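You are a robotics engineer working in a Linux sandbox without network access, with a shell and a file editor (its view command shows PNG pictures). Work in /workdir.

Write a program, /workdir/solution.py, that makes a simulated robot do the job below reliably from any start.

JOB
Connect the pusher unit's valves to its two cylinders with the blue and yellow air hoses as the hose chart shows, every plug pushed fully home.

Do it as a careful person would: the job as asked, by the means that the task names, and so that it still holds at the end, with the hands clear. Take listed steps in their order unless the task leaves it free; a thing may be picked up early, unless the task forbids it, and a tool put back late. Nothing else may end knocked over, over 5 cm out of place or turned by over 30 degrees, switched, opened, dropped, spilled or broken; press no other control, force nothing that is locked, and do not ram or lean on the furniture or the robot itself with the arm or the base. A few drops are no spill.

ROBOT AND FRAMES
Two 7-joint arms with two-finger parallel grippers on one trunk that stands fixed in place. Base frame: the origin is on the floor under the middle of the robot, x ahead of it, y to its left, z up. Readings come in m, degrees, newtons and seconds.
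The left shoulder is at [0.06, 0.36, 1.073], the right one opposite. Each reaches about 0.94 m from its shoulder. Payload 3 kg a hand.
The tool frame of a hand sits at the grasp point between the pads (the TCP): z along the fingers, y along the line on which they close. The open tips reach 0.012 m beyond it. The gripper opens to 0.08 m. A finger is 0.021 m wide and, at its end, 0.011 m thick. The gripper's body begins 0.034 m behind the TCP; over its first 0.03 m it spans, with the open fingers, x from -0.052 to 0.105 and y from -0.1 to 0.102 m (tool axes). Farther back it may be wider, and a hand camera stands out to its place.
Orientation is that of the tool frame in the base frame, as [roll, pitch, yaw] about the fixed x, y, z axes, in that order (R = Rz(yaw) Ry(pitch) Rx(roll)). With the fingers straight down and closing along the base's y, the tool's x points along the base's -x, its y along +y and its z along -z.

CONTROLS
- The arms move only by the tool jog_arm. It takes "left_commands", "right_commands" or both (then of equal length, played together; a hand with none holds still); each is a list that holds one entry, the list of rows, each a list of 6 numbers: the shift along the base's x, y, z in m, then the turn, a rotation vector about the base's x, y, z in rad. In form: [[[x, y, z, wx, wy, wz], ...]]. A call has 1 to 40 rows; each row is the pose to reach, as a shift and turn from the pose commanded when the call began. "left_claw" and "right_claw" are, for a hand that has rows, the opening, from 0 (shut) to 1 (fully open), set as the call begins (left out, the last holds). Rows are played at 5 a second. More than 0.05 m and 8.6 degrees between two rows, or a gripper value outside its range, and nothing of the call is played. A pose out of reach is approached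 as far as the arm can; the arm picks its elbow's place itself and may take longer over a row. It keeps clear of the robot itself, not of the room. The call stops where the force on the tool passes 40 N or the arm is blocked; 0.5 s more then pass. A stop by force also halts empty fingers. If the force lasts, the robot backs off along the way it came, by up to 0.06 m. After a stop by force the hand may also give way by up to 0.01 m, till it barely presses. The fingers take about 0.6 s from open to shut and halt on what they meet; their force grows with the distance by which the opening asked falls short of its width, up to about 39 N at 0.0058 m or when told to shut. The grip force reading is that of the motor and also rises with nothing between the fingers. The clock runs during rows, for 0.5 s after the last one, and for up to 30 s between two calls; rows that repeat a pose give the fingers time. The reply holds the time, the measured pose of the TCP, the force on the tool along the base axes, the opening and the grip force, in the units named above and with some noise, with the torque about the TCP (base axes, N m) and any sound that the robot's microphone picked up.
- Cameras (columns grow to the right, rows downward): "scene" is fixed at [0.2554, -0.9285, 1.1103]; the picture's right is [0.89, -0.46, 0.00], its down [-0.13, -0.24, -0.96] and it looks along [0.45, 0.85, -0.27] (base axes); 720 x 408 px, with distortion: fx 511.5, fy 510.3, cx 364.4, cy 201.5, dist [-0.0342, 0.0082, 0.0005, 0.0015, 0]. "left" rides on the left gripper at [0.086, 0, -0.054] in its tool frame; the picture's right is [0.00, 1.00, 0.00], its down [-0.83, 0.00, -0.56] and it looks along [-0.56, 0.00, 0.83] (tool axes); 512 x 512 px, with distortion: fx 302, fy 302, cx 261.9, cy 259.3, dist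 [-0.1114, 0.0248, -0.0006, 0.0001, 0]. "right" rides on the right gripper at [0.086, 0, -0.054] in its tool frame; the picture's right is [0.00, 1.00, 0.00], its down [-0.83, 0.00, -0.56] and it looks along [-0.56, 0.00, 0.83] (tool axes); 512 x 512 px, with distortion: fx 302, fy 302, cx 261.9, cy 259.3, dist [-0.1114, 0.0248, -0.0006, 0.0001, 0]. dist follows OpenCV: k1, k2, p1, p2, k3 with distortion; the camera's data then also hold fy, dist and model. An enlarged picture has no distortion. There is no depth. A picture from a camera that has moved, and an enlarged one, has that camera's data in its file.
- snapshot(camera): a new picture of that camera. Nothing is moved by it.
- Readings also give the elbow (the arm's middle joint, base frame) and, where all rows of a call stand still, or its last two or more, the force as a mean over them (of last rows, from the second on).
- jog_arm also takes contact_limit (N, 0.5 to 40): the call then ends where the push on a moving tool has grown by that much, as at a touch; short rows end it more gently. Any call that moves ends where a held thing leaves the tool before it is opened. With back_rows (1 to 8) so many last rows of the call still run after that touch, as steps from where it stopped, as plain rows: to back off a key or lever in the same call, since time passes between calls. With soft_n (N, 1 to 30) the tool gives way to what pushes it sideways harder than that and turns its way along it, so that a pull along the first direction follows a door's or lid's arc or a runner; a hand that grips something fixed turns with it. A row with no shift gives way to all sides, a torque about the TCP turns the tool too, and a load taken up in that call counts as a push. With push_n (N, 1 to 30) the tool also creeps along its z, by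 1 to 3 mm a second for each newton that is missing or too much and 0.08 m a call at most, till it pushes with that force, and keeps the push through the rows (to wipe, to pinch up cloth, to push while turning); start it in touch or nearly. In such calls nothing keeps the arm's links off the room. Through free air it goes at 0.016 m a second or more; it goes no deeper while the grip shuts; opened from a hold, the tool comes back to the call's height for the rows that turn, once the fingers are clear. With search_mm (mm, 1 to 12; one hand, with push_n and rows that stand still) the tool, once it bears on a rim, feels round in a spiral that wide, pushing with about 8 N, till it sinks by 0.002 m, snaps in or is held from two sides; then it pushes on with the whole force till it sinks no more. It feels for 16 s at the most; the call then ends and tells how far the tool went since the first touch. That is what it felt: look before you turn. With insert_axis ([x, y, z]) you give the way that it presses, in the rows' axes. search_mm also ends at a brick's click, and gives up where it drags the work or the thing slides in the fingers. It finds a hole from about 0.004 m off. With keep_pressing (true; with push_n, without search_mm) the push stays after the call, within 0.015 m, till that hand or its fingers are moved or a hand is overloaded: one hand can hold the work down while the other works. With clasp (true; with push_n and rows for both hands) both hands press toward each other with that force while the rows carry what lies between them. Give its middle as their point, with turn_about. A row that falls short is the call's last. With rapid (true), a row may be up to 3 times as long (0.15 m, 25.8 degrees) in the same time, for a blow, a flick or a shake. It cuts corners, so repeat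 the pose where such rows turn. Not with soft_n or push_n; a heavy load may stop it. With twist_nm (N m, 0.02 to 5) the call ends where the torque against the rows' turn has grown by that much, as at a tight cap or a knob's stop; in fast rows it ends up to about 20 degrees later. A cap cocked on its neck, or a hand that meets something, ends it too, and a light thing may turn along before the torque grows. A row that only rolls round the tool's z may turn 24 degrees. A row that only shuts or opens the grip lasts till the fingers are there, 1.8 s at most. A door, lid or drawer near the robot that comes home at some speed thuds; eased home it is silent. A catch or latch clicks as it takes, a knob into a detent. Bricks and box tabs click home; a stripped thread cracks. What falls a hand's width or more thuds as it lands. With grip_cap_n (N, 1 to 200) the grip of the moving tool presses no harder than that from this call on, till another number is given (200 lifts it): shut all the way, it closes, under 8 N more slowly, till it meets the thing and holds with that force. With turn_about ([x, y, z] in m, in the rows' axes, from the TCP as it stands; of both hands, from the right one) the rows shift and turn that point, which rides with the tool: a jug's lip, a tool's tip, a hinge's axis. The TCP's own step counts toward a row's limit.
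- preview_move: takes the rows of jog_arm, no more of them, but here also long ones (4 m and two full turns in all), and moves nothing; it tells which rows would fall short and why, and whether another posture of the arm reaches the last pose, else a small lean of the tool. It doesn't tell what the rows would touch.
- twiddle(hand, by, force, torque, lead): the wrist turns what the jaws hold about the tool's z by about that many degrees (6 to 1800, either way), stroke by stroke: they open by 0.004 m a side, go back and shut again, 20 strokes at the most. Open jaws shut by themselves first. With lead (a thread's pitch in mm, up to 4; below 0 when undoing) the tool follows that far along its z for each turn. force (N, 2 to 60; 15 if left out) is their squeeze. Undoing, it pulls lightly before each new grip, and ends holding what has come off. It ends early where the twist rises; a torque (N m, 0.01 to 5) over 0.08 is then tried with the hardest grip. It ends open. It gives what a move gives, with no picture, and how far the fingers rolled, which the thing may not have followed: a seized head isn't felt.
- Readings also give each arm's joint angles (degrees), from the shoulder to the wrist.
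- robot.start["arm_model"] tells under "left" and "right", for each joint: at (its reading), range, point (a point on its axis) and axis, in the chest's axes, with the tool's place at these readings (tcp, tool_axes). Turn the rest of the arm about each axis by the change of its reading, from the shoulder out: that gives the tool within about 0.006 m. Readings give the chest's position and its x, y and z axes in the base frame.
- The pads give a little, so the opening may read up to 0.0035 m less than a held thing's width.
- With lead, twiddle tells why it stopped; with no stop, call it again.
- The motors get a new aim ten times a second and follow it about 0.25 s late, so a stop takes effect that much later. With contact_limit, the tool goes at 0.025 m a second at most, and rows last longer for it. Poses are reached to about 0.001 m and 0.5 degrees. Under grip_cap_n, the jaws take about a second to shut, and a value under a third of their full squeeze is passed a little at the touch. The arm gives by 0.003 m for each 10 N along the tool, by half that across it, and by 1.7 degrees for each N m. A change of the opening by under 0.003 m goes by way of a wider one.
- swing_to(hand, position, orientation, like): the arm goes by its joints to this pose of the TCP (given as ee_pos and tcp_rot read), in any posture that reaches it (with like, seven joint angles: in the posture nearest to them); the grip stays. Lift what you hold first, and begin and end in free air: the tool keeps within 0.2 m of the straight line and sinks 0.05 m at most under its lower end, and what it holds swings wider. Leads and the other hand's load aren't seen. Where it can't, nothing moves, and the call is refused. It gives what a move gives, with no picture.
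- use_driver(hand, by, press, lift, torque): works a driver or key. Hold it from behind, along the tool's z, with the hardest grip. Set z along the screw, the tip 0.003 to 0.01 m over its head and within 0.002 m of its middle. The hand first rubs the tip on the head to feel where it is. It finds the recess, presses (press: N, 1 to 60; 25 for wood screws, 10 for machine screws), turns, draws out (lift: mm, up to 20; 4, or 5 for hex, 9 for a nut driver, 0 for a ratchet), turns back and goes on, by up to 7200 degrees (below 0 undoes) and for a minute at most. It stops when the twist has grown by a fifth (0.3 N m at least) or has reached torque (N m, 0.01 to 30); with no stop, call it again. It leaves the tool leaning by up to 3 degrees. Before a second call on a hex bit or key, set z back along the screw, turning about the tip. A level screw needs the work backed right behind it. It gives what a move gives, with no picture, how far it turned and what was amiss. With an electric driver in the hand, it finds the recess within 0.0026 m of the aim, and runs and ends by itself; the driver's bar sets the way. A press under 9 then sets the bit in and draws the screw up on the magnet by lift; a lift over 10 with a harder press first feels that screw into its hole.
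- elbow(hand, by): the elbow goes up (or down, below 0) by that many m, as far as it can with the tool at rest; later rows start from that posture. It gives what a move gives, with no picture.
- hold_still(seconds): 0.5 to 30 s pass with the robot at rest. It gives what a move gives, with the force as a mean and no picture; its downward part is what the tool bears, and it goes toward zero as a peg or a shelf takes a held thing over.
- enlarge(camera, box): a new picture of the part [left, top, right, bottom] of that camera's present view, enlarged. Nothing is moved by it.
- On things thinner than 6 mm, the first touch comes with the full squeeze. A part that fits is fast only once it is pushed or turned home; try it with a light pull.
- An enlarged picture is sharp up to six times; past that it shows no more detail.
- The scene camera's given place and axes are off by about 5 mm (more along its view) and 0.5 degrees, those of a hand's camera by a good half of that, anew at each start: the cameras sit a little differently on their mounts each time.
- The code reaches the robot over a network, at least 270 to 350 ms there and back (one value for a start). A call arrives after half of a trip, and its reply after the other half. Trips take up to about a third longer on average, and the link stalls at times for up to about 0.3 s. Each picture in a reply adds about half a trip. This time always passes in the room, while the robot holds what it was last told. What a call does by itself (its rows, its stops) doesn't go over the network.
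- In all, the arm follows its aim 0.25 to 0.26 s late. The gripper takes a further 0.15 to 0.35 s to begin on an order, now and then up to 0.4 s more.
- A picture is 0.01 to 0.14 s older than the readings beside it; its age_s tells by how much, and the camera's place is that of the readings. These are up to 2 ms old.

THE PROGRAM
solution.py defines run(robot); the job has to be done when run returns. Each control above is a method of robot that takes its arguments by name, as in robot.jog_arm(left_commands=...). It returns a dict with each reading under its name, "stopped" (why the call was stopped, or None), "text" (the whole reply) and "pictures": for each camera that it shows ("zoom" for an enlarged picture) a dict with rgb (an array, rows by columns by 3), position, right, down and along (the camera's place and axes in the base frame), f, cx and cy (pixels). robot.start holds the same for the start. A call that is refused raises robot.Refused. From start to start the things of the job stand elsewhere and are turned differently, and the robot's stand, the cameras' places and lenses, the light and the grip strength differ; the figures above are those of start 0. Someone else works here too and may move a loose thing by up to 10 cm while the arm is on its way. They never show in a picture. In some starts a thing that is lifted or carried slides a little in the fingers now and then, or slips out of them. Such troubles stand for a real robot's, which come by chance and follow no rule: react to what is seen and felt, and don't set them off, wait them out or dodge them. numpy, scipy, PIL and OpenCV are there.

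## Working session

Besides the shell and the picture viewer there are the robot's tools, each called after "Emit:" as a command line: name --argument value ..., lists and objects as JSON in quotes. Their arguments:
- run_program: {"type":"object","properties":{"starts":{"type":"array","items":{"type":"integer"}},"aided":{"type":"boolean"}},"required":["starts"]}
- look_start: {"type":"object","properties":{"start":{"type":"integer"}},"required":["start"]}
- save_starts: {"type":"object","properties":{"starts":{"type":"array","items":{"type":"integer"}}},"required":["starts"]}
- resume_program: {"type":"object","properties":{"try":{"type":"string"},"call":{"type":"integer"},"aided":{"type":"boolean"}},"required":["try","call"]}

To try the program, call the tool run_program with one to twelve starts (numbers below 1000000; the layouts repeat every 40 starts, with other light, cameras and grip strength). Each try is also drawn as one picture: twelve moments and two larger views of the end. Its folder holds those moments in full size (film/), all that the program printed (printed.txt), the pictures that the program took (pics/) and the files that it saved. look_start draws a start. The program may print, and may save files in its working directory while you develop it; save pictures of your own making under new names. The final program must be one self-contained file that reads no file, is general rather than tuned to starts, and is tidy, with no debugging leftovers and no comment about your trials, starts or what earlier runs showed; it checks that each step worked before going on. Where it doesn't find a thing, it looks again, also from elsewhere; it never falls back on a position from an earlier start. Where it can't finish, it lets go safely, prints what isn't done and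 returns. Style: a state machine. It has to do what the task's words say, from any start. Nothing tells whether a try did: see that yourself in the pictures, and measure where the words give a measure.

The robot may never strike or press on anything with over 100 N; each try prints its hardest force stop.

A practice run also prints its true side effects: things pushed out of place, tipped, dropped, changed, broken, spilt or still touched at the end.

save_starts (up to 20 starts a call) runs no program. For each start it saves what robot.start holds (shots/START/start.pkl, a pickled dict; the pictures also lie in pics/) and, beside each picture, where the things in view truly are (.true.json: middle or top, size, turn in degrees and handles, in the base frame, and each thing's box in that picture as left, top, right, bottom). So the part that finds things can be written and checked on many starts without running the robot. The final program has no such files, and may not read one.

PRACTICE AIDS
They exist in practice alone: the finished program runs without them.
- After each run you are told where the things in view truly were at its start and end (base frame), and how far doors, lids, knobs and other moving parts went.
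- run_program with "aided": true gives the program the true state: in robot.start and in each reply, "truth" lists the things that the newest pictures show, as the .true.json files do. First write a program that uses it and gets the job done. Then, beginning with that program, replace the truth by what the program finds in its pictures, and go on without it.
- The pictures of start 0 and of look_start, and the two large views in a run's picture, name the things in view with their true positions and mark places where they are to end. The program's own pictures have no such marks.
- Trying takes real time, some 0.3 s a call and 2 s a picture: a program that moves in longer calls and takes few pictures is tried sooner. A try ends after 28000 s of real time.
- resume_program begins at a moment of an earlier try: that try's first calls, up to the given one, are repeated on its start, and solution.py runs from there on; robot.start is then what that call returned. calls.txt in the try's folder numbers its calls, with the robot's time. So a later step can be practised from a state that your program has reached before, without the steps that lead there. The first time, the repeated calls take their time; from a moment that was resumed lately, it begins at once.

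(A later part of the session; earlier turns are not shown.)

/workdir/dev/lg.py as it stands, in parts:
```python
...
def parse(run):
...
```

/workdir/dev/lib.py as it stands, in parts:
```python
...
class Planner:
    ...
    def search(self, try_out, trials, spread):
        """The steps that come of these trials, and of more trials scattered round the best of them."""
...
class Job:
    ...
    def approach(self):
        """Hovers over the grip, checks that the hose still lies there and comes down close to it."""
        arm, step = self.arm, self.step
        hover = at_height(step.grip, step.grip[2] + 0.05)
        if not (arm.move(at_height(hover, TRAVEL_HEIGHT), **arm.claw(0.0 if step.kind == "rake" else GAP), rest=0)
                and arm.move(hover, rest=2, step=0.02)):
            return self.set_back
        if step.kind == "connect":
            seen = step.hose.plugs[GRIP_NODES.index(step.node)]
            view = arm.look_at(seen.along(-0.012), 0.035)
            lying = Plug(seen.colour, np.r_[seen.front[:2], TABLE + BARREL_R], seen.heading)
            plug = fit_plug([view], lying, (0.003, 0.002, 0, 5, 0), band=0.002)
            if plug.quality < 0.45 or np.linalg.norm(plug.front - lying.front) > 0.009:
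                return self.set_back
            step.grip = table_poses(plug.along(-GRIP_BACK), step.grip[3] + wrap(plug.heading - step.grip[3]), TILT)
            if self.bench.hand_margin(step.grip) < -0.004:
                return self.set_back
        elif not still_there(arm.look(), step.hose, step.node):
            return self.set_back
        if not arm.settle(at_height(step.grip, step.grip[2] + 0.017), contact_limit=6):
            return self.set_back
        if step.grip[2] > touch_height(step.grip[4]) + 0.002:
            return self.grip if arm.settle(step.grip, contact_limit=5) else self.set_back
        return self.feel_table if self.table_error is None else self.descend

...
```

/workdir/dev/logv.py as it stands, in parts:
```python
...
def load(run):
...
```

Emit:
run_program --starts '[3,4,9,10,11,12,14,16]'

```text
start 3: the program ran to its end; ended at 1354 s after 500 calls; force stops 0; side effects: none; picture: runs/015_start3/film.png
truly, at the start (base frame, m): blue air hose middle [0.598, -0.2, 0.743]; blue hose plug middle [0.584, -0.009, 0.747], turned -175.0 degrees; blue hose plug middle [0.615, -0.392, 0.747], turned 5.0 degrees; yellow air hose middle [0.75, -0.253, 0.743]; yellow hose plug middle [0.743, -0.061, 0.747], turned -177.0 degrees; yellow hose plug middle [0.76, -0.444, 0.747], turned 3.0 degrees; blue air hose middle [0.669, -0.196, 0.743]; blue hose plug middle [0.677, -0.004, 0.747], turned 178.0 degrees; blue hose plug middle [0.663, -0.388, 0.747], turned -2.0 degrees; yellow air hose middle [0.69, -0.103, 0.743]; yellow hose plug middle [0.684, 0.089, 0.747], turned -178.0 degrees; yellow hose plug middle [0.698, -0.294, 0.747], turned 2.0 degrees; guide pillar middle [0.7, 0.275, 0.784], turned 0.0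 degrees; guide pillar middle [0.75, 0.275, 0.784], turned 0.0 degrees; guide pillar middle [0.8, 0.275, 0.784], turned 0.0 degrees; cavity insert middle [0.62, 0.365, 0.752], turned 6.0 degrees
truly, at the end (base frame, m): blue air hose middle [0.687, -0.195, 0.76]; blue hose plug middle [0.787, -0.148, 0.776], turned 68.0 degrees; blue hose plug middle [0.787, -0.245, 0.775], turned -100.0 degrees; yellow air hose middle [0.691, -0.259, 0.758]; yellow hose plug middle [0.787, -0.184, 0.776], turned -89.0 degrees; yellow hose plug middle [0.787, -0.335, 0.776], turned -91.0 degrees; blue air hose middle [0.686, -0.045, 0.759]; blue hose plug middle [0.787, -0.015, 0.776], turned 84.0 degrees; blue hose plug middle [0.787, -0.076, 0.776], turned 90.0 degrees; yellow air hose middle [0.693, -0.019, 0.764]; yellow hose plug middle [0.787, 0.075, 0.776], turned -89.0 degrees; yellow hose plug middle [0.787, -0.112, 0.776], turned -90.0 degrees; guide pillar middle [0.7, 0.275, 0.784], turned 0.0 degrees; guide pillar middle [0.75, 0.275, 0.784], turned 0.0 degrees; guide pillar middle [0.8, 0.275, 0.784], turned 0.0 degrees; thick guide pillar middle [0.85, 0.275, 0.784], turned 0.0 degrees
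Done: 1A to pusher 1 OUT.
Done: 1B to pusher 1 BACK.
Done: 2A to pusher 2 OUT.
Done: 2B to pusher 2 BACK.
 rake shift shift shift shift 2B 2BACK 2A shift shift shift 1B[line_up>with][line_up>with][line_up>with][line_up>with][withdraw>take] shift 1A rake 1OUT 1B 1BACK 2OUT[line_up>with][test_hold>with][line_up>with][test_hold>with][withdraw>take] 2OUT | real 2129

start 4: the program ran to its end; ended at 1721 s after 626 calls; force stops 0; side effects: none; picture: runs/015_start4/film.png
truly, at the start (base frame, m): blue air hose middle [0.637, -0.288, 0.743]; blue hose plug middle [0.587, -0.103, 0.747], turned -165.0 degrees; blue hose plug middle [0.689, -0.473, 0.747], turned 15.0 degrees; yellow air hose middle [0.658, -0.111, 0.743]; yellow hose plug middle [0.672, 0.08, 0.747], turned 176.0 degrees; yellow hose plug middle [0.657, -0.303, 0.747], turned 3.0 degrees; blue air hose middle [0.7, -0.194, 0.746]; blue hose plug middle [0.789, -0.025, 0.747], turned 159.0 degrees; blue hose plug middle [0.587, -0.348, 0.747], turned -47.0 degrees; yellow air hose middle [0.703, -0.178, 0.745]; yellow hose plug middle [0.693, 0.013, 0.747], turned -177.0 degrees; yellow hose plug middle [0.719, -0.37, 0.747], turned 4.0 degrees; guide pillar middle [0.7, 0.225, 0.784], turned 0.0 degrees; cavity insert middle [0.62, 0.315, 0.752], turned 6.0 degrees
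truly, at the end (base frame, m): blue air hose middle [0.658, -0.309, 0.752]; blue hose plug middle [0.787, -0.198, 0.775], turned -87.0 degrees; blue hose plug middle [0.6, -0.485, 0.747], turned 174.0 degrees; yellow air hose middle [0.634, -0.018, 0.745]; yellow hose plug middle [0.675, 0.169, 0.747], turned -16.0 degrees; yellow hose plug middle [0.614, -0.208, 0.747], turned 180.0 degrees; blue air hose middle [0.636, -0.026, 0.743]; blue hose plug middle [0.648, 0.164, 0.747], turned 171.0 degrees; blue hose plug middle [0.664, -0.214, 0.747], turned 17.0 degrees; yellow air hose middle [0.697, -0.329, 0.761]; yellow hose plug middle [0.787, -0.234, 0.776], turned 83.0 degrees; yellow hose plug middle [0.787, -0.385, 0.776], turned 91.0 degrees; guide pillar middle [0.7, 0.225, 0.784], turned 0.0 degrees; guide pillar middle [0.75, 0.225, 0.784], turned 0.0 degrees; guide pillar middle [0.8, 0.225, 0.784], turned 0.0 degrees; thick guide pillar middle [0.85, 0.225, 0.784], turned 0.0 degrees
Not done: the hose from 1A to pusher 1 OUT.
Not done: the hose from 1B to pusher 1 BACK.
Not done: the hose from 2A to pusher 2 OUT.
Done: 2B to pusher 2 BACK.
 rake shift shift rake rake[descend>set_] rake rake shift shift shift shift shift shift shift shift shift 2BACK[test_hold>with]? shift? shift shift? shift? shift shift shift shift 2B 2A shift | real 2621

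start 9: the program ran to its end; ended at 1676 s after 595 calls; force stops 0; side effects: none; picture: runs/015_start9/film.png
truly, at the start (base frame, m): blue air hose middle [0.653, -0.26, 0.745]; blue hose plug middle [0.59, -0.079, 0.747], turned 20.0 degrees; blue hose plug middle [0.704, -0.445, 0.747], turned -166.0 degrees; yellow air hose middle [0.645, -0.06, 0.745]; yellow hose plug middle [0.683, 0.128, 0.747], turned 169.0 degrees; yellow hose plug middle [0.59, -0.244, 0.747], turned -42.0 degrees; blue air hose middle [0.645, -0.194, 0.743]; blue hose plug middle [0.706, -0.012, 0.747], turned 163.0 degrees; blue hose plug middle [0.572, -0.371, 0.747], turned -27.0 degrees; yellow air hose middle [0.761, -0.138, 0.743]; yellow hose plug middle [0.761, 0.054, 0.747], turned -180.0 degrees; yellow hose plug middle [0.764, -0.33, 0.747], turned 1.0 degrees; guide pillar middle [0.7, 0.225, 0.784], turned 0.0 degrees; guide pillar middle [0.75, 0.225, 0.784], turned 0.0 degrees; guide pillar middle [0.8, 0.225, 0.784], turned 0.0 degrees; cavity insert middle [0.62, 0.315, 0.752], turned 6.0 degrees
truly, at the end (base frame, m): blue air hose middle [0.686, -0.097, 0.762]; blue hose plug middle [0.787, -0.065, 0.776], turned -91.0 degrees; blue hose plug middle [0.787, -0.126, 0.776], turned -89.0 degrees; yellow air hose middle [0.693, -0.069, 0.766]; yellow hose plug middle [0.787, 0.025, 0.775], turned -90.0 degrees; yellow hose plug middle [0.787, -0.162, 0.776], turned -90.0 degrees; blue air hose middle [0.687, -0.247, 0.764]; blue hose plug middle [0.787, -0.198, 0.776], turned -90.0 degrees; blue hose plug middle [0.787, -0.295, 0.776], turned -90.0 degrees; yellow air hose middle [0.691, -0.31, 0.76]; yellow hose plug middle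 [0.787, -0.234, 0.776], turned 90.0 degrees; yellow hose plug middle [0.787, -0.385, 0.776], turned 92.0 degrees; guide pillar middle [0.7, 0.225, 0.784], turned 0.0 degrees; guide pillar middle [0.75, 0.225, 0.784], turned 0.0 degrees; guide pillar middle [0.8, 0.225, 0.784], turned 0.0 degrees; thick guide pillar middle [0.85, 0.225, 0.784], turned 0.0 degrees
Done: 1A to pusher 1 OUT.
Done: 1B to pusher 1 BACK.
Done: 2A to pusher 2 OUT.
Done: 2B to pusher 2 BACK.
 rake shift rake shift shift 2B shift 2BACK shift[descend>set_] shift shift shift rake shift shift shift shift shift 1OUT 1A shift shift 2A shift 1B 1BACK 2OUT | real 2497

start 10: the program ran to its end; ended at 1171 s after 416 calls; force stops 0; side effects: none; picture: runs/015_start10/film.png
truly, at the start (base frame, m): blue air hose middle [0.59, -0.268, 0.743]; blue hose plug middle [0.597, -0.076, 0.747], turned 178.0 degrees; blue hose plug middle [0.584, -0.46, 0.747], turned -2.0 degrees; yellow air hose middle [0.728, -0.271, 0.743]; yellow hose plug middle [0.736, -0.079, 0.747], turned -180.0 degrees; yellow hose plug middle [0.713, -0.462, 0.747], turned -5.0 degrees; blue air hose middle [0.649, -0.117, 0.743]; blue hose plug middle [0.622, 0.073, 0.747], turned -171.0 degrees; blue hose plug middle [0.679, -0.306, 0.747], turned 9.0 degrees; yellow air hose middle [0.761, -0.177, 0.743]; yellow hose plug middle [0.75, 0.015, 0.747], turned -174.0 degrees; yellow hose plug middle [0.771, -0.369, 0.747], turned 3.0 degrees; bronze filter middle [0.705, -0.62, 0.757], turned 0.0 degrees; bronze filter middle [0.755, -0.62, 0.757], turned 0.0 degrees; pick head body middle [0.625, -0.78, 0.769], turned -84.0 degrees; bronze filter middle [0.805, -0.62, 0.757], turned 0.0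 degrees
truly, at the end (base frame, m): blue air hose middle [0.687, -0.246, 0.761]; blue hose plug middle [0.787, -0.198, 0.776], turned -91.0 degrees; blue hose plug middle [0.787, -0.295, 0.776], turned -88.0 degrees; yellow air hose middle [0.69, -0.31, 0.76]; yellow hose plug middle [0.787, -0.234, 0.776], turned -88.0 degrees; yellow hose plug middle [0.787, -0.385, 0.776], turned -89.0 degrees; blue air hose middle [0.686, -0.096, 0.76]; blue hose plug middle [0.787, -0.065, 0.776], turned 89.0 degrees; blue hose plug middle [0.787, -0.126, 0.776], turned 90.0 degrees; yellow air hose middle [0.695, -0.069, 0.758]; yellow hose plug middle [0.787, 0.025, 0.775], turned -79.0 degrees; yellow hose plug middle [0.787, -0.162, 0.776], turned 87.0 degrees; guide pillar middle [0.7, 0.225, 0.784], turned 0.0 degrees; guide pillar middle [0.75, 0.225, 0.784], turned 0.0 degrees; guide pillar middle [0.8, 0.225, 0.784], turned 0.0 degrees; thick guide pillar middle [0.85, 0.225, 0.784], turned 0.0 degrees
Done: 1A to pusher 1 OUT.
Done: 1B to pusher 1 BACK.
Done: 2A to pusher 2 OUT.
Done: 2B to pusher 2 BACK.
 rake rake shift shift shift shift shift shift? 1B? shift rake 2B 1BACK 2BACK 2A 1A 1OUT 2OUT | real 1859

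start 11: the program ran to its end; ended at 1611 s after 588 calls; force stops 0; side effects: none; picture: runs/015_start11/film.png
truly, at the start (base frame, m): blue air hose middle [0.727, -0.103, 0.743]; blue hose plug middle [0.704, 0.086, 0.747], turned 12.0 degrees; blue hose plug middle [0.715, -0.293, 0.747], turned 171.0 degrees; yellow air hose middle [0.624, -0.269, 0.745]; yellow hose plug middle [0.572, -0.087, 0.747], turned -152.0 degrees; yellow hose plug middle [0.628, -0.458, 0.747], turned -7.0 degrees; blue air hose middle [0.631, -0.188, 0.743]; blue hose plug middle [0.662, 0.001, 0.747], turned 170.0 degrees; blue hose plug middle [0.616, -0.379, 0.747], turned 0.0 degrees; yellow air hose middle [0.748, -0.22, 0.745]; yellow hose plug middle [0.673, -0.047, 0.747], turned -143.0 degrees; yellow hose plug middle [0.779, -0.408, 0.747], turned 1.0 degrees; guide pillar middle [0.7, 0.225, 0.784], turned 0.0 degrees; guide pillar middle [0.75, 0.225, 0.784], turned 0.0 degrees; guide pillar middle [0.8, 0.225, 0.784], turned 0.0 degrees; thick guide pillar middle [0.85, 0.225, 0.784], turned 0.0 degrees
truly, at the end (base frame, m): blue air hose middle [0.644, -0.036, 0.756]; blue hose plug middle [0.604, 0.132, 0.747], turned 147.0 degrees; blue hose plug middle [0.787, -0.126, 0.776], turned 91.0 degrees; yellow air hose middle [0.691, -0.309, 0.759]; yellow hose plug middle [0.787, -0.234, 0.776], turned -90.0 degrees; yellow hose plug middle [0.787, -0.385, 0.776], turned -92.0 degrees; blue air hose middle [0.687, -0.247, 0.761]; blue hose plug middle [0.787, -0.198, 0.776], turned 89.0 degrees; blue hose plug middle [0.787, -0.295, 0.776], turned 84.0 degrees; yellow air hose middle [0.588, -0.036, 0.745]; yellow hose plug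 middle [0.588, 0.155, 0.747], turned 3.0 degrees; yellow hose plug middle [0.574, -0.227, 0.747], turned 179.0 degrees; bronze filter middle [0.705, -0.62, 0.757], turned 0.0 degrees; bronze filter middle [0.755, -0.62, 0.757], turned 0.0 degrees; bronze filter middle [0.805, -0.62, 0.757], turned 0.0 degrees
Not done: the hose from 1A to pusher 1 OUT.
Not done: the hose from 1B to pusher 1 BACK.
Done: 2A to pusher 2 OUT.
Done: 2B to pusher 2 BACK.
 rake shift rake shift shift[grip>set_] 2B 2BACK shift shift[grip>set_] shift shift shift 2A[line_up>with][line_up>with][line_up>with][line_up>with][withdraw>take] shift shift shift shift shift 2A 2OUT 1A shift shift shift shift shift shift shift | real 2421

start 12: the program ran to its end; ended at 1392 s after 495 calls; force stops 1, the hardest at 40 N; side effects: none; picture: runs/015_start12/film.png
truly, at the start (base frame, m): blue air hose middle [0.622, -0.076, 0.745]; blue hose plug middle [0.655, 0.112, 0.747], turned 175.0 degrees; blue hose plug middle [0.565, -0.259, 0.747], turned -26.0 degrees; yellow air hose middle [0.597, -0.116, 0.743]; yellow hose plug middle [0.568, 0.073, 0.747], turned -175.0 degrees; yellow hose plug middle [0.645, -0.302, 0.747], turned 15.0 degrees; blue air hose middle [0.679, -0.246, 0.743]; blue hose plug middle [0.683, -0.054, 0.747], turned 179.0 degrees; blue hose plug middle [0.676, -0.438, 0.747], turned -1.0 degrees; yellow air hose middle [0.718, -0.056, 0.743]; yellow hose plug middle [0.712, 0.135, 0.747], turned -178.0 degrees; yellow hose plug middle [0.726, -0.248, 0.747], turned 2.0 degrees; guide pillar middle [0.7, 0.225, 0.784], turned 0.0 degrees; guide pillar middle [0.75, 0.225, 0.784], turned 0.0 degrees; guide pillar middle [0.8, 0.225, 0.784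], turned 0.0 degrees; cavity insert middle [0.62, 0.315, 0.752], turned 6.0 degrees
truly, at the end (base frame, m): blue air hose middle [0.686, -0.094, 0.76]; blue hose plug middle [0.787, -0.065, 0.776], turned -91.0 degrees; blue hose plug middle [0.787, -0.126, 0.776], turned -90.0 degrees; yellow air hose middle [0.691, -0.309, 0.758]; yellow hose plug middle [0.787, -0.234, 0.776], turned -87.0 degrees; yellow hose plug middle [0.787, -0.385, 0.776], turned -92.0 degrees; blue air hose middle [0.687, -0.245, 0.761]; blue hose plug middle [0.787, -0.198, 0.776], turned 93.0 degrees; blue hose plug middle [0.787, -0.295, 0.776], turned -98.0 degrees; yellow air hose middle [0.693, -0.069, 0.765]; yellow hose plug middle [0.786, 0.025, 0.775], turned -90.0 degrees; yellow hose plug middle [0.787, -0.162, 0.776], turned -90.0 degrees; guide pillar middle [0.7, 0.225, 0.784], turned 0.0 degrees; guide pillar middle [0.75, 0.225, 0.784], turned 0.0 degrees; guide pillar middle [0.8, 0.225, 0.784], turned 0.0 degrees; thick guide pillar middle [0.85, 0.225, 0.784], turned 0.0 degrees
Done: 1A to pusher 1 OUT.
Done: 1B to pusher 1 BACK.
Done: 2A to pusher 2 OUT.
Done: 2B to pusher 2 BACK.
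 shift shift rake rake rake shift shift shift rake shift shift shift 1A[line_up>with][line_up>with] shift 1OUT 2B 2BACK 2A rake 1B 1BACK 2OUT | real 2132

start 14: the program ran to its end; ended at 1386 s after 495 calls; force stops 0; side effects: none; picture: runs/015_start14/film.png
truly, at the start (base frame, m): blue air hose middle [0.66, -0.064, 0.745]; blue hose plug middle [0.728, 0.115, 0.747], turned 161.0 degrees; blue hose plug middle [0.6, -0.246, 0.747], turned -16.0 degrees; yellow air hose middle [0.666, -0.099, 0.743]; yellow hose plug middle [0.623, 0.08, 0.747], turned 29.0 degrees; yellow hose plug middle [0.625, -0.279, 0.747], turned 156.0 degrees; blue air hose middle [0.747, -0.161, 0.745]; blue hose plug middle [0.748, 0.029, 0.747], turned 4.0 degrees; blue hose plug middle [0.699, -0.343, 0.747], turned 156.0 degrees; yellow air hose middle [0.755, -0.298, 0.743]; yellow hose plug middle [0.742, -0.107, 0.747], turned -179.0 degrees; yellow hose plug middle [0.767, -0.489, 0.747], turned -1.0 degrees; guide pillar middle [0.7, 0.225, 0.784], turned 0.0 degrees; guide pillar middle [0.75, 0.225, 0.784], turned 0.0 degrees; guide pillar middle [0.8, 0.225, 0.784], turned 0.0 degrees; cavity insert middle [0.62, 0.315, 0.752], turned 6.0 degrees
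truly, at the end (base frame, m): blue air hose middle [0.686, -0.095, 0.759]; blue hose plug middle [0.787, -0.065, 0.776], turned 79.0 degrees; blue hose plug middle [0.787, -0.126, 0.776], turned 91.0 degrees; yellow air hose middle [0.694, -0.069, 0.765]; yellow hose plug middle [0.787, 0.025, 0.776], turned -95.0 degrees; yellow hose plug middle [0.787, -0.162, 0.776], turned -122.0 degrees; blue air hose middle [0.69, -0.251, 0.763]; blue hose plug middle [0.787, -0.198, 0.776], turned 91.0 degrees; blue hose plug middle [0.787, -0.295, 0.776], turned 88.0 degrees; yellow air hose middle [0.69, -0.308, 0.761]; yellow hose plug middle [0.787, -0.234, 0.776], turned -89.0 degrees; yellow hose plug middle [0.787, -0.385, 0.776], turned -93.0 degrees; guide pillar middle [0.7, 0.225, 0.784], turned 0.0 degrees; guide pillar middle [0.75, 0.225, 0.784], turned 0.0 degrees; guide pillar middle [0.8, 0.225, 0.784], turned 0.0 degrees; thick guide pillar middle [0.85, 0.225, 0.784], turned 0.0 degrees
Done: 1A to pusher 1 OUT.
Done: 1B to pusher 1 BACK.
Done: 2A to pusher 2 OUT.
Done: 2B to pusher 2 BACK.
 rake rake shift shift rake 1A rake shift shift shift shift 2A 1OUT shift 1B[line_up>with] 1BACK 2B shift shift shift 2BACK[test_hold>regr] 2OUT | real 2133

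start 16: the program ran to its end; ended at 1698 s after 609 calls; force stops 0; side effects: none; picture: runs/015_start16/film.png
truly, at the start (base frame, m): blue air hose middle [0.596, -0.086, 0.743]; blue hose plug middle [0.6, 0.106, 0.747], turned 179.0 degrees; blue hose plug middle [0.594, -0.278, 0.747], turned -1.0 degrees; yellow air hose middle [0.714, -0.118, 0.745]; yellow hose plug middle [0.646, 0.062, 0.747], turned 21.0 degrees; yellow hose plug middle [0.78, -0.298, 0.747], turned -159.0 degrees; blue air hose middle [0.676, -0.284, 0.743]; blue hose plug middle [0.655, -0.094, 0.747], turned -180.0 degrees; blue hose plug middle [0.72, -0.47, 0.747], turned 15.0 degrees; yellow air hose middle [0.697, -0.193, 0.745]; yellow hose plug middle [0.726, -0.004, 0.747], turned 174.0 degrees; yellow hose plug middle [0.646, -0.377, 0.747], turned -36.0 degrees; guide pillar middle [0.7, 0.225, 0.784], turned 0.0 degrees; guide pillar middle [0.75, 0.225, 0.784], turned 0.0 degrees; guide pillar middle [0.8, 0.225, 0.784], turned 0.0 degrees; thick guide pillar middle [0.85, 0.225, 0.784], turned 0.0 degrees
truly, at the end (base frame, m): blue air hose middle [0.586, 0.014, 0.743]; blue hose plug middle [0.599, 0.205, 0.747], turned -8.0 degrees; blue hose plug middle [0.591, -0.178, 0.747], turned -175.0 degrees; yellow air hose middle [0.695, -0.069, 0.76]; yellow hose plug middle [0.787, 0.025, 0.776], turned -88.0 degrees; yellow hose plug middle [0.787, -0.162, 0.776], turned -100.0 degrees; blue air hose middle [0.659, -0.316, 0.755]; blue hose plug middle [0.786, -0.198, 0.776], turned -86.0 degrees; blue hose plug middle [0.609, -0.493, 0.747], turned 178.0 degrees; yellow air hose middle [0.69, -0.304, 0.76]; yellow hose plug middle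 [0.787, -0.234, 0.776], turned 82.0 degrees; yellow hose plug middle [0.787, -0.385, 0.776], turned -92.0 degrees; guide pillar middle [0.7, 0.225, 0.784], turned 0.0 degrees; guide pillar middle [0.75, 0.225, 0.784], turned 0.0 degrees; guide pillar middle [0.8, 0.225, 0.784], turned 0.0 degrees; thick guide pillar middle [0.85, 0.225, 0.784], turned 0.0 degrees
Not done: the hose from 1A to pusher 1 OUT.
Done: 1B to pusher 1 BACK.
Not done: the hose from 2A to pusher 2 OUT.
Done: 2B to pusher 2 BACK.
 shift rake shift shift shift[grip>set_] shift shift shift shift shift 1B[line_up>with] 2B 1BACK 2BACK[test_hold>with][withdraw>set_] shift shift? shift shift rake shift 2BACK 2A[test_hold>with][withdraw>set_] reseat[test_hold>with][withdraw>set_] reseat[test_hold>with][withdraw>set_] shift 2A[test_hold>with][withdraw>set_] shift shift | real 2532
```

```bash
cd /workdir && cat > dev/ins.py <<'E'
import sys,glob,re; sys.path.insert(0,'dev'); from lg import parse
full='-v' in sys.argv
for run in [a for a in sys.argv[1:] if a!='-v']:
    P=parse(run); line=''
    for e in P:
        st=e['st']
        if 'text' in e:
            t=e['text']
            if t.startswith('step'):
                if line and (full or re.search('search|26N|withdraw|regrip',line)): print(line)
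                line=run[-7:]+' '+t.split('] ')[-1].replace('False ','')[:16] if ('connect' in t or 'reseat' in t) else ''
            elif t.startswith('inject') and line: line+=' inj('+t[7:]+')'
            elif t.startswith('held') and line:
                h=re.findall(r'-?\d+\.\d+',t); line+=f'\n      held {h[1]},{h[2]},{h[6]},q{h[7]}'
        elif line and st in('line_up','push','test_hold','withdraw','regrip'):
            if st=='line_up' and not e['rest'].startswith('stopped'): continue
            tag='search' if 'search' in e['opt'] else '26N' if '26' in e['opt'] else st
            line+=f" |{tag} {e['call']} x{1000*e['at'][0]:.1f}"+(f" w{e['w']}" if e['w']<0.012 else '')+('S' if e['rest'].startswith('stopped') else '')+(' SNAP' if e['rest'].endswith('snap') else '')
    if line and (full or re.search('search|26N|withdraw|regrip',line)): print(line)
E
python3 dev/ins.py runs/015_*
```

```text
start10 1B -0.20 cpu 0.3
      held 0.3,-1.2,-0.2,q0.72 inj(3 0 0) |push 192 x-34.3S |search 193 x-16.5S SNAP |test_hold 194 x-16.8S
start10 pusher 2 BACK -0
      held -0.1,-0.7,5.5,q0.78 inj(0 2.8 0) |push 308 x-29.8S |search 309 x-14.0S SNAP |test_hold 310 x-14.4S
start10 pusher 1 OUT -0.
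      held 0.0,-0.3,-3.5,q0.60 inj(0 0 -6) |push 380 x-29.4S |search 381 x-22.7S SNAP |test_hold 382 x-22.8S
start10 pusher 2 OUT -0.
      held -0.2,-0.9,0.9,q0.65 inj(-2.5 -2.5 0) |push 404 x-31.5S |search 405 x-17.4S SNAP |test_hold 406 x-17.4S
start11 2B -1.04 cpu 2.9
      held -0.2,-0.7,-1.1,q0.68 inj(3 0 0) |push 123 x-34.4S |search 124 x-20.1S SNAP |test_hold 125 x-20.1S
start11 2A -0.38 cpu 0.3
      held -0.3,0.8,-3.0,q0.62 inj(-1.7 0 0) |line_up 265 x-37.3S |withdraw 266 x-39.6
      held 1.5,-0.2,0.0,q0.59 |line_up 269 x-37.3S |withdraw 270 x-40.2
      held -0.4,0.3,0.0,q0.62 |line_up 273 x-37.4S |withdraw 274 x-40.2
      held 0.4,-0.2,-0.4,q0.61 |line_up 277 x-37.6S |withdraw 278 x-40.0
start11 2A -0.23 cpu 0.2
      held 0.0,-0.4,-1.5,q0.70 inj(0 2.8 0) |push 397 x-33.2S |search 398 x-19.2S SNAP |test_hold 399 x-19.3S
start11 pusher 2 OUT -0.
      held -0.4,-0.9,0.9,q0.63 inj(0 0 6) |push 421 x-20.8S |26N 422 x-16.3S SNAP |test_hold 423 x-16.4S
start12 1A -1.60 cpu 6.8
      held 1.1,-0.4,-2.1,q0.68 inj(3 0 0) |line_up 258 x-35.9S |withdraw 259 x-40.2
      held -3.1,-0.4,-0.3,q0.56 |line_up 262 x-35.2S |withdraw 263 x-39.4
      held 0.1,0.0,0.0,q0.57 |push 269 x-21.8S SNAP |test_hold 270 x-21.9S
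start12 pusher 1 OUT -0.
      held 0.5,-0.6,-3.0,q0.47 inj(0 0 0) |push 313 x-24.0S |26N 314 x-20.5S SNAP |test_hold 315 x-20.6S
start12 pusher 2 BACK -0
      held 1.1,-1.0,-1.5,q0.62 inj(0 2.8 0) |push 364 x-33.7S |search 365 x-19.5S SNAP |test_hold 366 x-19.6S
start12 pusher 1 BACK -0
      held 1.1,-0.8,-0.2,q0.60 inj(0 0 -6) |push 456 x-25.5S |26N 457 x-20.7S SNAP |test_hold 458 x-20.8S
start12 pusher 2 OUT -0.
      held 1.2,-0.1,-1.4,q0.55 inj(-2.5 -2.5 0) |push 483 x-34.1S |search 484 x-20.2S SNAP |test_hold 485 x-20.3S
start14 1A -1.48 cpu 4.8
      held 1.9,-0.6,-1.5,q0.70 inj(3 0 0) |push 124 x-33.9S |search 125 x-19.4S SNAP |test_hold 126 x-19.4S
start14 1B -0.18 cpu 0.4
      held 1.7,0.0,-1.5,q0.73 inj(0 2.8 0) |line_up 310 x-34.3S |withdraw 311 x-39.6
      held -0.3,-3.3,-0.4,q0.73 |push 317 x-20.9S SNAP |test_hold 318 x-21.0S
start14 pusher 1 BACK -0
      held 1.6,-0.9,0.0,q0.77 inj(0 0 6) |push 343 x-21.4S |26N 344 x-17.3S SNAP |test_hold 345 x-17.4S
start14 pusher 2 BACK -1
      held 1.5,-0.2,-1.1,q0.65 inj(0 0 -6) |push 453 x-27.4S |26N 454 x-25.2S |test_hold 455 x-25.4S |regrip 456 x-25.7 |regrip 457 x-24.5 |push 459 x-20.5S SNAP |test_hold 460 x-20.6S
start14 pusher 2 OUT -0.
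      held 1.8,-0.4,-1.7,q0.61 inj(-2.5 -2.5 0) |push 483 x-33.8S |search 484 x-19.6S SNAP |test_hold 485 x-19.7S
start16 1B -0.15 cpu 0.4
      held 1.9,-0.8,-2.1,q0.74 inj(3 0 0) |line_up 223 x-35.8S |withdraw 224 x-40.3
      held -3.1,-0.5,0.6,q0.62 |push 228 x-19.3S SNAP |test_hold 229 x-19.6S
start16 pusher 2 BACK -0
      held 1.7,-0.8,-3.5,q0.64 inj(0 2.8 0) |push 302 x-26.3S |26N 303 x-17.0 |test_hold 304 x-17.1 |withdraw 305 x-18.4S
start16 pusher 2 BACK -0
      held 1.8,-1.4,-1.4,q0.64 inj(0 0 6) |push 445 x-23.1S |26N 446 x-17.1 SNAP |test_hold 447 x-17.2S
start16 2A -0.18 cpu 0.1
      held 1.6,-1.1,0.0,q0.72 inj(0 -1.7 0) |push 471 x-32.5S |search 472 x-23.3S |26N 473 x-16.2 SNAP |test_hold 474 x-16.4 |withdraw 475 x-16.6S
start16 2A 0.00 cpu 0.0 |push 493 x-23.7S |26N 494 x-16.6 |test_hold 495 x-16.8 |withdraw 496 x-17.9S
start16 2A 0.00 cpu 0.0 |push 514 x-22.4S |26N 515 x-16.5 |test_hold 516 x-16.7 |withdraw 517 x-17.8S
start16 2A -0.21 cpu 0.2
      held 1.6,-1.2,0.6,q0.72 inj(0 0 -6) |push 559 x-24.4S |26N 560 x-17.5 SNAP |test_hold 561 x-17.6 |withdraw 562 x-17.8S
_start3 2B -0.29 cpu 0.4
      held 1.7,-0.4,-0.4,q0.73 inj(3 0 0) |push 131 x-33.9S |search 132 x-20.0S SNAP |test_hold 133 x-20.1S
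_start3 1B -0.43 cpu 0.1
      held 1.5,0.4,-1.9,q0.65 inj(0 2.8 0) |line_up 262 x-37.2S |withdraw 263 x-39.8
      held -0.2,-2.5,0.0,q0.70 |line_up 266 x-37.2S |withdraw 267 x-39.8
      held 0.2,0.2,0.0,q0.70 |line_up 270 x-37.4S |withdraw 271 x-39.9
      held 0.2,-0.4,-0.4,q0.71 |line_up 274 x-37.4S |withdraw 275 x-39.8
_start3 1A -1.42 cpu 5.0
      held 1.8,-0.3,-1.1,q0.67 inj(0 0 6) |push 321 x-24.0S |26N 322 x-20.5S SNAP |test_hold 323 x-20.6S
_start3 1B -0.15 cpu 0.1
      held 1.8,-0.7,-1.1,q0.68 inj(0 0 -6) |push 389 x-28.4S |search 390 x-22.1S SNAP |test_hold 391 x-22.2S
_start3 pusher 1 BACK -0
      held 1.7,-1.8,-2.1,q0.68 inj(-2.5 -2.5 0) |push 416 x-33.8S |search 417 x-13.5S SNAP |test_hold 418 x-13.9S
_start3 pusher 2 OUT -0.
      held 1.6,-0.5,-5.0,q0.53 inj(3 0 0) |line_up 440 x-37.4S |withdraw 441 x-39.9
      held -3.1,-1.7,-2.9,q0.46 |push 447 x-37.1S |search 448 x-32.6 |test_hold 449 x-39.7 |withdraw 450 x-39.4
      held 0.4,-0.5,0.9,q0.46 |line_up 453 x-35.9S |withdraw 454 x-39.4
      held 0.0,-0.0,-0.2,q0.48 |push 459 x-32.5S |search 460 x-31.1 |test_hold 461 x-37.3 |withdraw 462 x-40.4
_start4 pusher 2 BACK -6
      held -0.5,-1.2,-1.1,q0.65 inj(3 0 0) |push 335 x-33.4S |search 336 x-29.0 |test_hold 337 x-35.6 |withdraw 338 x-38.9
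      held -3.1,-3.0,-6.5,q0.57 |push 344 x-24.6S |26N 345 x-20.2S SNAP |test_hold 346 x-20.5S
_start9 2B -1.47 cpu 6.2
      held 0.2,-0.8,-1.1,q0.66 inj(3 0 0) |push 129 x-34.1S |search 130 x-19.9S SNAP |test_hold 131 x-20.1S
_start9 1A -0.23 cpu 0.1
      held -0.1,-0.8,0.0,q0.66 inj(0 2.8 0) |push 419 x-33.0S |search 420 x-16.2S SNAP |test_hold 421 x-16.5S
_start9 2A -0.24 cpu 0.1
      held 0.1,-0.4,0.0,q0.70 inj(0 0 6) |push 486 x-22.2S |26N 487 x-17.1S SNAP |test_hold 488 x-17.2S
_start9 pusher 1 BACK -0
      held -0.1,-0.6,-0.2,q0.59 inj(0 0 -6) |push 556 x-23.4S |26N 557 x-15.7 w0.0119 SNAP |test_hold 558 x-15.4 w0.0119S
_start9 pusher 2 OUT -0.
      held 0.1,-0.1,4.3,q0.62 inj(-2.5 -2.5 0) |push 583 x-30.0S |search 584 x-16.1S SNAP |test_hold 585 x-16.1S
```

```bash
cd /workdir && awk '/play 469 /,/play 540 /' runs/015_start16/log.txt | grep -v "view\|0.235\]\|0.21\] \|^[a-z]" | sed 's/contact_limit/cl/; s/(right hand): the force on the tool//' | cut -c1-420 | head -48
```

```text
   play 469 3 -> [-0.035, -0.0196, 0.0118] [0.0, 19.9] at [-0.0353, -0.0193, 0.0113] [0.1, 19.8] w 0.0126 F [0.8, -0.8, -0.3] {'cl': 5} t 1334.6   
   play 470 3 -> [-0.035, -0.0196, 0.0118] [0.0, 19.9] at [-0.0354, -0.0201, 0.0119] [-0.4, 20.2] w 0.0126 F [-0.7, 0.1, -0.2] {'cl': 5} t 1336.0   
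   play 471 23 -> [-0.009, -0.0196, 0.0118] [0.0, 19.9] at [-0.0325, -0.0197, 0.0111] [-0.4, 19.6] w 0.0126 F [0.2, -0.2, 0.4] {'cl': 17} t 1338.6 stopped in row 9 (right hand): the force  
   play 472 2 -> [-0.0325, -0.0197, 0.0111] [-0.4, 19.6] at [-0.0233, -0.0191, 0.0078] [-0.0, 18.8] w 0.0126 F [-0.3, 0.2, -0.6] {'push_n': 15, 'search_mm': 4, 'insert_axis': [0.9999998843897943, -0.0004808538222690091, 0.0]} t 1345.9 stopped in row 2 (right hand): it sank and bears again, or is held from two sides; the commanded pose is now the measured one t_elbow: [0.3402, -0.2732, 1.2172] right joints allow a tur
   play 473 16 -> [-0.009, -0.0191, 0.0078] [-0.0, 18.8] at [-0.0162, -0.0191, 0.0076] [-0.1, 18.2] w 0.0126 F [-24.1, -1.9, 5.7] {'cl': 26} t 1349.9   snap
   play 474 9 -> [-0.0242, -0.0191, 0.0076] [-0.1, 18.2] at [-0.0164, -0.0192, 0.0074] [-0.1, 18.7] w 0.0126 F [3.8, -1.0, -0.1] {'cl': 6} t 1352.6   
   play 475 13 -> [-0.04, -0.0192, 0.0074] [-0.1, 18.7] at [-0.0166, -0.0192, 0.0076] [-0.1, 18.8] w 0.0126 F [-0.8, -0.1, 1.2] {'cl': 8} t 1354.1 stopped in row 3 (right hand): the force  
   play 476 4 -> [-0.0166, -0.0192, 0.0076] [-0.1, 18.8] at [-0.0166, -0.0192, 0.0076] [-0.1, 18.8] w 0.0217 F [0.2, -0.1, 0.2] {'right_claw': 0.27499999999999997} t 1356.3   
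   play 477 8 -> [-0.0166, -0.0192, 0.11] [-0.1, 18.8] at [-0.016, -0.0197, 0.1101] [0.0, 18.8] w 0.0217 F [-0.3, 0.4, 0.2] {} t 1358.8   
   hoses [(0, (None, None), 5, False, True), (0, ('2A', None), 10, False, True), (1, ('1B', 'pusher 1 BACK'), 6, False, True), (1, ('2B', 'pusher 2 BACK'), 13, False, True)] cpu 12.1
   step reseat 0 ('2A', None) 2 [-0.024, -0.018, 0.008, 0.0, 20.0] False 2A 0.00 cpu 0.0
   play 486 8 -> [-0.024, -0.018, 0.11] [0.0, 20.0] at [-0.0248, -0.0177, 0.1118] [-0.0, 19.8] w 0.0216 F [-0.4, 1.6, 1.0] {'right_claw': 0.27499999999999997} t 1383.7   
   play 487 5 -> [-0.024, -0.018, 0.0579] [0.0, 20.0] at [-0.0242, -0.0176, 0.0575] [-0.1, 20.2] w 0.0216 F [-0.5, 1.1, 0.1] {} t 1385.6   
   play 489 6 -> [-0.024, -0.018, 0.0249] [0.0, 20.0] at [-0.0234, -0.0182, 0.0247] [-0.1, 20.4] w 0.0216 F [-0.8, 0.7, -0.5] {'cl': 6} t 1388.7   
   play 490 3 -> [-0.024, -0.018, 0.0249] [0.0, 20.0] at [-0.0242, -0.0179, 0.0249] [-0.1, 19.7] w 0.0216 F [-0.7, -0.2, 0.0] {'cl': 6} t 1390.2   
   play 491 4 -> [-0.024, -0.018, 0.0079] [0.0, 20.0] at [-0.0241, -0.0179, 0.0078] [-0.1, 19.7] w 0.0216 F [-0.2, -0.8, 0.0] {'cl': 5} t 1392.1   
   play 492 4 -> [-0.0241, -0.0179, 0.0078] [-0.1, 19.7] at [-0.0239, -0.019, 0.0076] [0.2, 19.7] w 0.0126 F [-0.8, -2.4, 0.5] {'right_claw': 0.0} t 1394.1   
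   play 493 14 -> [-0.009, -0.018, 0.0076] [0.0, 19.7] at [-0.0237, -0.0187, 0.0076] [-0.1, 19.6] w 0.0128 F [-0.5, -2.2, 0.4] {'cl': 17} t 1396.2 stopped in row 6 (right hand): the force  
   play 494 16 -> [-0.009, -0.0187, 0.0076] [-0.1, 19.6] at [-0.0166, -0.019, 0.0062] [-0.0, 18.9] w 0.0128 F [-24.1, -5.9, 3.9] {'cl': 26} t 1400.3   
   play 495 9 -> [-0.0246, -0.019, 0.0062] [-0.0, 18.9] at [-0.0168, -0.019, 0.006] [-0.1, 19.5] w 0.0127 F [-0.9, -2.3, -1.0] {'cl': 6} t 1402.9   
   play 496 13 -> [-0.04, -0.019, 0.006] [-0.1, 19.5] at [-0.0179, -0.019, 0.0059] [-0.0, 19.6] w 0.0127 F [-4.7, -2.5, -0.1] {'cl': 8} t 1404.4 stopped in row 3 (right hand): the force  
   play 497 4 -> [-0.0179, -0.019, 0.0059] [-0.0, 19.6] at [-0.0176, -0.018, 0.0081] [-0.0, 19.7] w 0.0218 F [-1.0, -0.1, -0.4] {'right_claw': 0.27499999999999997} t 1406.5   
   play 498 8 -> [-0.0176, -0.018, 0.11] [-0.0, 19.7] at [-0.0177, -0.018, 0.1087] [-0.1, 19.9] w 0.0218 F [0.2, 0.0, -0.3] {} t 1408.9   
   hoses [(0, (None, None), 5, False, True), (0, ('2A', None), 10, True, True), (1, ('1B', 'pusher 1 BACK'), 7, False, True), (1, ('2B', 'pusher 2 BACK'), 13, False, True)] cpu 13.9
   step reseat 0 ('2A', None) 2 [-0.024, -0.018, 0.008, 0.0, 20.0] False 2A 0.00 cpu 0.0
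   play 507 8 -> [-0.024, -0.018, 0.11] [0.0, 20.0] at [-0.0246, -0.0158, 0.1101] [-0.0, 20.1] w 0.0219 F [-0.7, -0.5, 0.0] {'right_claw': 0.27499999999999997} t 1436.7   
   play 508 5 -> [-0.024, -0.018, 0.0579] [0.0, 20.0] at [-0.0234, -0.0199, 0.0583] [-0.0, 20.1] w 0.0219 F [-0.6, -0.3, 0.6] {} t 1439.3   
   play 510 6 -> [-0.024, -0.018, 0.0249] [0.0, 20.0] at [-0.0241, -0.0177, 0.0256] [-0.1, 19.9] w 0.0219 F [0.4, 1.1, 0.4] {'cl': 6} t 1442.4   
   play 511 3 -> [-0.024, -0.018, 0.0249] [0.0, 20.0] at [-0.0239, -0.0177, 0.0246] [-0.1, 19.9] w 0.0219 F [0.6, 1.0, -0.8] {'cl': 6} t 1443.8   
   play 512 4 -> [-0.024, -0.018, 0.0079] [0.0, 20.0] at [-0.0236, -0.0175, 0.008] [-0.0, 20.1] w 0.0219 F [0.3, -1.7, -0.6] {'cl': 5} t 1445.7   
   play 513 4 -> [-0.0236, -0.0175, 0.008] [-0.0, 20.1] at [-0.0237, -0.0188, 0.0083] [-0.2, 20.1] w 0.0128 F [-0.3, -3.7, 0.0] {'right_claw': 0.0} t 1447.4   
   play 514 14 -> [-0.009, -0.018, 0.0083] [0.0, 20.1] at [-0.0224, -0.0188, 0.0083] [-0.3, 19.7] w 0.0128 F [-1.5, -1.1, 0.9] {'cl': 17} t 1449.6 stopped in row 7 (right hand): the force  
   play 515 15 -> [-0.009, -0.0188, 0.0083] [-0.3, 19.7] at [-0.0165, -0.0191, 0.0069] [0.1, 19.3] w 0.0128 F [-24.3, -4.1, 4.8] {'cl': 26} t 1453.4   
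   play 516 9 -> [-0.0245, -0.0191, 0.0069] [0.1, 19.3] at [-0.0167, -0.0191, 0.0066] [-0.1, 20.0] w 0.0128 F [1.5, -2.6, -0.3] {'cl': 6} t 1456.1   
   play 517 13 -> [-0.04, -0.0191, 0.0066] [-0.1, 20.0] at [-0.0178, -0.0193, 0.0067] [-0.0, 20.0] w 0.0128 F [-2.6, -1.8, -0.5] {'cl': 8} t 1457.5 stopped in row 3 (right hand): the force  
   play 518 4 -> [-0.0178, -0.0193, 0.0067] [-0.0, 20.0] at [-0.0174, -0.0183, 0.0084] [-0.0, 19.8] w 0.0219 F [-0.9, 0.3, 0.4] {'right_claw': 0.27499999999999997} t 1459.2   
   play 519 8 -> [-0.0174, -0.0183, 0.11] [-0.0, 19.8] at [-0.0178, -0.0182, 0.1089] [-0.0, 19.9] w 0.0219 F [-0.6, -0.2, -0.9] {} t 1461.8   
   hoses [(0, (None, None), 5, False, True), (0, (None, None), 10, True, True), (1, ('1B', 'pusher 1 BACK'), 6, False, True), (1, ('pusher 2 BACK', '2B'), 12, False, True)] cpu 11.8
   step shift 0 (None, None) 28 [-0.069, -0.022, -0.003, 15.483, 0.0] [-0.155, -0.046, -0.023, 72.23, 0.0] None 1.61 cpu 3.2
   play 528 8 -> [-0.0686, -0.0221, 0.11] [15.5, 0.0] at [-0.0672, -0.0216, 0.1103] [15.5, 0.0] w 0.0219 F [0.4, 0.8, -0.7] {'right_claw': 0.27499999999999997} t 1490.4   
   play 529 6 -> [-0.0686, -0.0221, 0.0474] [15.5, 0.0] at [-0.0697, -0.0225, 0.0467] [15.4, 0.1] w 0.0219 F [-0.3, 0.6, 0.4] {} t 1492.5   
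   play 531 6 -> [-0.0686, -0.0221, 0.0144] [15.5, 0.0] at [-0.0684, -0.0213, 0.0146] [15.5, 0.1] w 0.0219 F [-0.4, -0.3, -0.2] {'cl': 6} t 1495.5   
   play 532 3 -> [-0.0686, -0.0221, 0.0144] [15.5, 0.0] at [-0.0687, -0.0223, 0.0147] [15.5, 0.1] w 0.0219 F [-0.2, 0.0, 0.3] {'cl': 6} t 1497.0   
   play 533 4 -> [-0.0686, -0.0221, -0.0026] [15.5, 0.0] at [-0.0684, -0.022, -0.0026] [15.5, -0.2] w 0.0219 F [-0.7, 0.8, 0.1] {'cl': 5} t 1498.9   
   play 534 4 -> [-0.0684, -0.022, -0.0026] [15.5, -0.2] at [-0.0683, -0.0221, -0.0026] [15.4, -0.6] w 0.0043 F [1.2, -0.7, 0.6] {'right_claw': 0.0125} t 1500.5   
   play 535 9 -> [-0.1547, -0.0464, 0.0] [72.2, 0.0] at [-0.1554, -0.0455, -0.0008] [72.1, 0.2] w 0.0043 F [-0.1, 0.4, 0.1] {'cl': 10} t 1505.2   pop
   play 536 8 -> [-0.1554, -0.0455, -0.0208] [72.1, 0.2] at [-0.1551, -0.0463, -0.0206] [72.1, 0.1] w 0.0043 F [0.1, -0.2, -0.7] {'cl': 4} t 1507.6   
   play 537 4 -> [-0.1551, -0.0463, -0.0206] [72.1, 0.1] at [-0.1551, -0.0464, -0.0205] [72.1, 0.2] w 0.0223 F [0.0, 0.4, 0.3] {'right_claw': 0.27499999999999997} t 1509.2   
```

```bash
cd /workdir && cat > dev/snd.py <<'E'
import sys,re,collections; sys.path.insert(0,'dev'); from lg import parse
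C=collections.Counter()
for run in sys.argv[1:]:
    for e in parse(run):
        if 'rest' in e:
            w=e['rest'].split()[-1] if e['rest'].split() else ''
            if re.fullmatch('[a-z]+',w) and w in('snap','pop','thud','click','crack','clack','knock'):
                C[w,e['st']]+=1
                if w!='snap': print(run,e['st'],e['call'],w,e['at'])
            if e['rest'].startswith('stopped') and 'force on the tool c' not in e['rest'] and 'search' not in e['opt'] and 'the force ' not in e['rest'][:45]: print(run,e['st'],e['call'],e['rest'][:150])
print(C)
E
python3 dev/snd.py runs/01[125]_*; grep -h "search_mm" runs/015_start3/log.txt | head -1 | cut -c300-; python3 - <<'E'
import json
T=json.load(open('/workdir/shots/3/pics/000_scene.true.json')); print(str(T)[:600])
E
awk '/play 40[0-9] /' runs/015_start12/log.txt | head -0; grep -n "40 N\|passed" runs/015_start12/log.txt | cut -c1-250
```

```text
runs/011_start19 release 33 thud [-0.233, 0.1859, 0.1098, -60.0, 0.1]
runs/012_start11 survey 466 thud [-0.1692, 0.211, 0.2232, 14.7, -0.1]
runs/015_start10 feel_table 28 stopped in row 17 (right hand): the forc  
runs/015_start10 push 262 stopped in row 18 (right hand): the forc  snap
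runs/015_start10 push 284 stopped in row 16 (right hand): the forc  snap
runs/015_start10 push 308 stopped in row 10 (right hand): the forc  
runs/015_start10 push 333 stopped in row 17 (right hand): the forc  snap
runs/015_start10 push 357 stopped in row 20 (right hand): the forc  snap
runs/015_start10 push 380 stopped in row 10 (right hand): the forc  
runs/015_start11 feel_table 27 stopped in row 16 (right hand): the forc  
runs/015_start11 push 148 stopped in row 17 (right hand): the forc  snap
runs/015_start11 push 421 stopped in row 17 (right hand): the forc  
runs/015_start11 push 422 stopped in row 14 (right hand): the forc  snap
runs/015_start11 push 445 stopped in row 20 (right hand): the forc  snap
runs/015_start12 feel_table 26 stopped in row 18 (right hand): the forc  
runs/015_start12 push 269 stopped in row 17 (right hand): the forc  snap
runs/015_start12 push 313 stopped in row 16 (right hand): the forc  
runs/015_start12 push 314 stopped in row 12 (right hand): the forc  snap
runs/015_start12 push 340 stopped in row 19 (right hand): the forc  snap
runs/015_start12 push 391 stopped in row 19 (right hand): the forc  snap
runs/015_start12 push 433 stopped in row 19 (right hand): the forc  snap
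runs/015_start12 descend 449 stopped in row 12 (right hand): the forc  
runs/015_start12 push 456 stopped in row 14 (right hand): the forc  
runs/015_start12 push 457 stopped in row 13 (right hand): the forc  snap
runs/015_start14 feel_table 28 stopped in row 18 (right hand): the forc  
runs/015_start14 push 243 stopped in row 20 (right hand): the forc  snap
runs/015_start14 push 269 stopped in row 20 (right hand): the forc  snap
runs/015_start14 push 317 stopped in row 18 (right hand): the forc  snap
runs/015_start14 push 343 stopped in row 16 (right hand): the forc  
runs/015_start14 push 344 stopped in row 13 (right hand): the forc  snap
runs/015_start14 push 369 stopped in row 22 (right hand): the forc  snap
runs/015_start14 descend 445 stopped in row 12 (right hand): the forc  
runs/015_start14 push 453 stopped in row 13 (right hand): the forc  
runs/015_start14 push 454 stopped in row 12 (right hand): the forc  
runs/015_start14 push 459 stopped in row 10 (right hand): the forc  snap
runs/015_start16 feel_table 27 stopped in row 16 (right hand): the forc  
runs/015_start16 push 228 stopped in row 20 (right hand): the forc  snap
runs/015_start16 push 253 stopped in row 21 (right hand): the forc  snap
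runs/015_start16 push 277 stopped in row 18 (right hand): the forc  snap
runs/015_start16 push 302 stopped in row 13 (right hand): the forc  
runs/015_start16 push 445 stopped in row 14 (right hand): the forc  
runs/015_start16 shift 535 pop [-0.1554, -0.0455, -0.0008, 72.1, 0.2]
runs/015_start16 push 559 stopped in row 16 (right hand): the forc  
runs/015_start3 feel_table 28 stopped in row 14 (right hand): the forc  
runs/015_start3 push 158 stopped in row 17 (right hand): the forc  snap
runs/015_start3 push 182 stopped in row 18 (right hand): the forc  snap
runs/015_start3 push 321 stopped in row 15 (right hand): the forc  
runs/015_start3 push 322 stopped in row 13 (right hand): the forc  snap
runs/015_start3 push 364 stopped in row 18 (right hand): the forc  snap
runs/015_start3 push 389 stopped in row 14 (right hand): the forc  
runs/015_start3 push 489 stopped in row 17 (right hand): the forc  snap
runs/015_start4 feel_table 28 stopped in row 18 (right hand): the forc  
runs/015_start4 descend 249 stopped in row 12 (right hand): the forc  
runs/015_start4 push 344 stopped in row 17 (right hand): the forc  
runs/015_start4 push 345 stopped in row 15 (right hand): the forc  snap
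runs/015_start4 push 569 stopped in row 19 (right hand): the forc  snap
runs/015_start4 push 595 stopped in row 19 (right hand): the forc  snap
runs/015_start9 feel_table 28 stopped in row 17 (right hand): the forc  
runs/015_start9 push 176 stopped in row 19 (right hand): the forc  snap
runs/015_start9 push 393 stopped in row 19 (right hand): the forc  snap
runs/015_start9 push 486 stopped in row 16 (right hand): the forc  
runs/015_start9 push 487 stopped in row 15 (right hand): the forc  snap
runs/015_start9 push 530 stopped in row 21 (right hand): the forc  snap
runs/015_start9 push 556 stopped in row 17 (right hand): the forc  
Counter({('snap', 'push'): 54, ('snap', 'insert'): 43, ('thud', 'release'): 1, ('thud', 'survey'): 1, ('pop', 'shift'): 1})
m two sides; the commanded pose is now the measured one w: [0.3298, -0.2334, 1.2079] right joints allow a turn about the tool's z of: [140.0, -260.0] the right tool went since the first touch: [0.0141, 0.0024, 0.0014] chest position: [-0.0, -0.0, 1.0731] chest axes: [[1.0, 0.0, 0.0], [0.0, 1.0, 0.0], [0.0, 0.0, 1.0]] heard: snap stopped in row 2 (right hand): it sank and bears again, or is held from two sides; the commanded pose is now the measured one snap
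{'time_s': 0.0, 'things': [{'name': 'blue air hose', 'centre': [0.598, -0.2, 0.743], 'corners': [[0.586, -0.029, 0.747], [0.586, -0.029, 0.747], [0.613, -0.372, 0.747], [0.613, -0.372, 0.747]], 'top_z': 0.747, 'box': [408, 242, 446, 318]}, {'name': 'blue hose plug', 'centre': [0.584, -0.009, 0.747], 'size': [0.014, 0.014, 0.044], 'yaw': -175.0, 'tilt': 90, 'foot_top_z': [0.739, 0.755], 'box': [398, 316, 411, 335]}, {'name': 'blue hose plug', 'centre': [0.615, -0.392, 0.747], 'size': [0.014, 0.014, 0.044], 'yaw': 5.0, 'tilt': 90, 'foot_top_z': [0.739, 0.755], 'box': [441, 236, 450, 246]}, {'nam
562:   play 365 2 -> [-0.0337, -0.2074, 0.0042] [0.3, 20.8] at [-0.0195, -0.2061, 0.0076] [0.5, 20.7] w 0.0128 F [-2.6, 0.5, -0.4] {'push_n': 15, 'search_mm': 4, 'insert_axis': [0.9999995186988779, -0.0009811228324753353, 0.0]} t 1050.7 stopped in ro
753:   play 484 2 -> [-0.0341, -0.1129, 0.0105] [0.2, 21.2] at [-0.0202, -0.1152, 0.008] [-0.6, 20.5] w 0.0123 F [-1.2, -0.4, 1.0] {'push_n': 15, 'search_mm': 4, 'insert_axis': [0.9999995186988779, -0.0009811228324753353, 0.0]} t 1375.4 stopped in ro
```

```bash
cd /workdir && OMP_NUM_THREADS=1 python3 dev/logv.py runs/015_start4 0 27
```

```text
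(no output)
```

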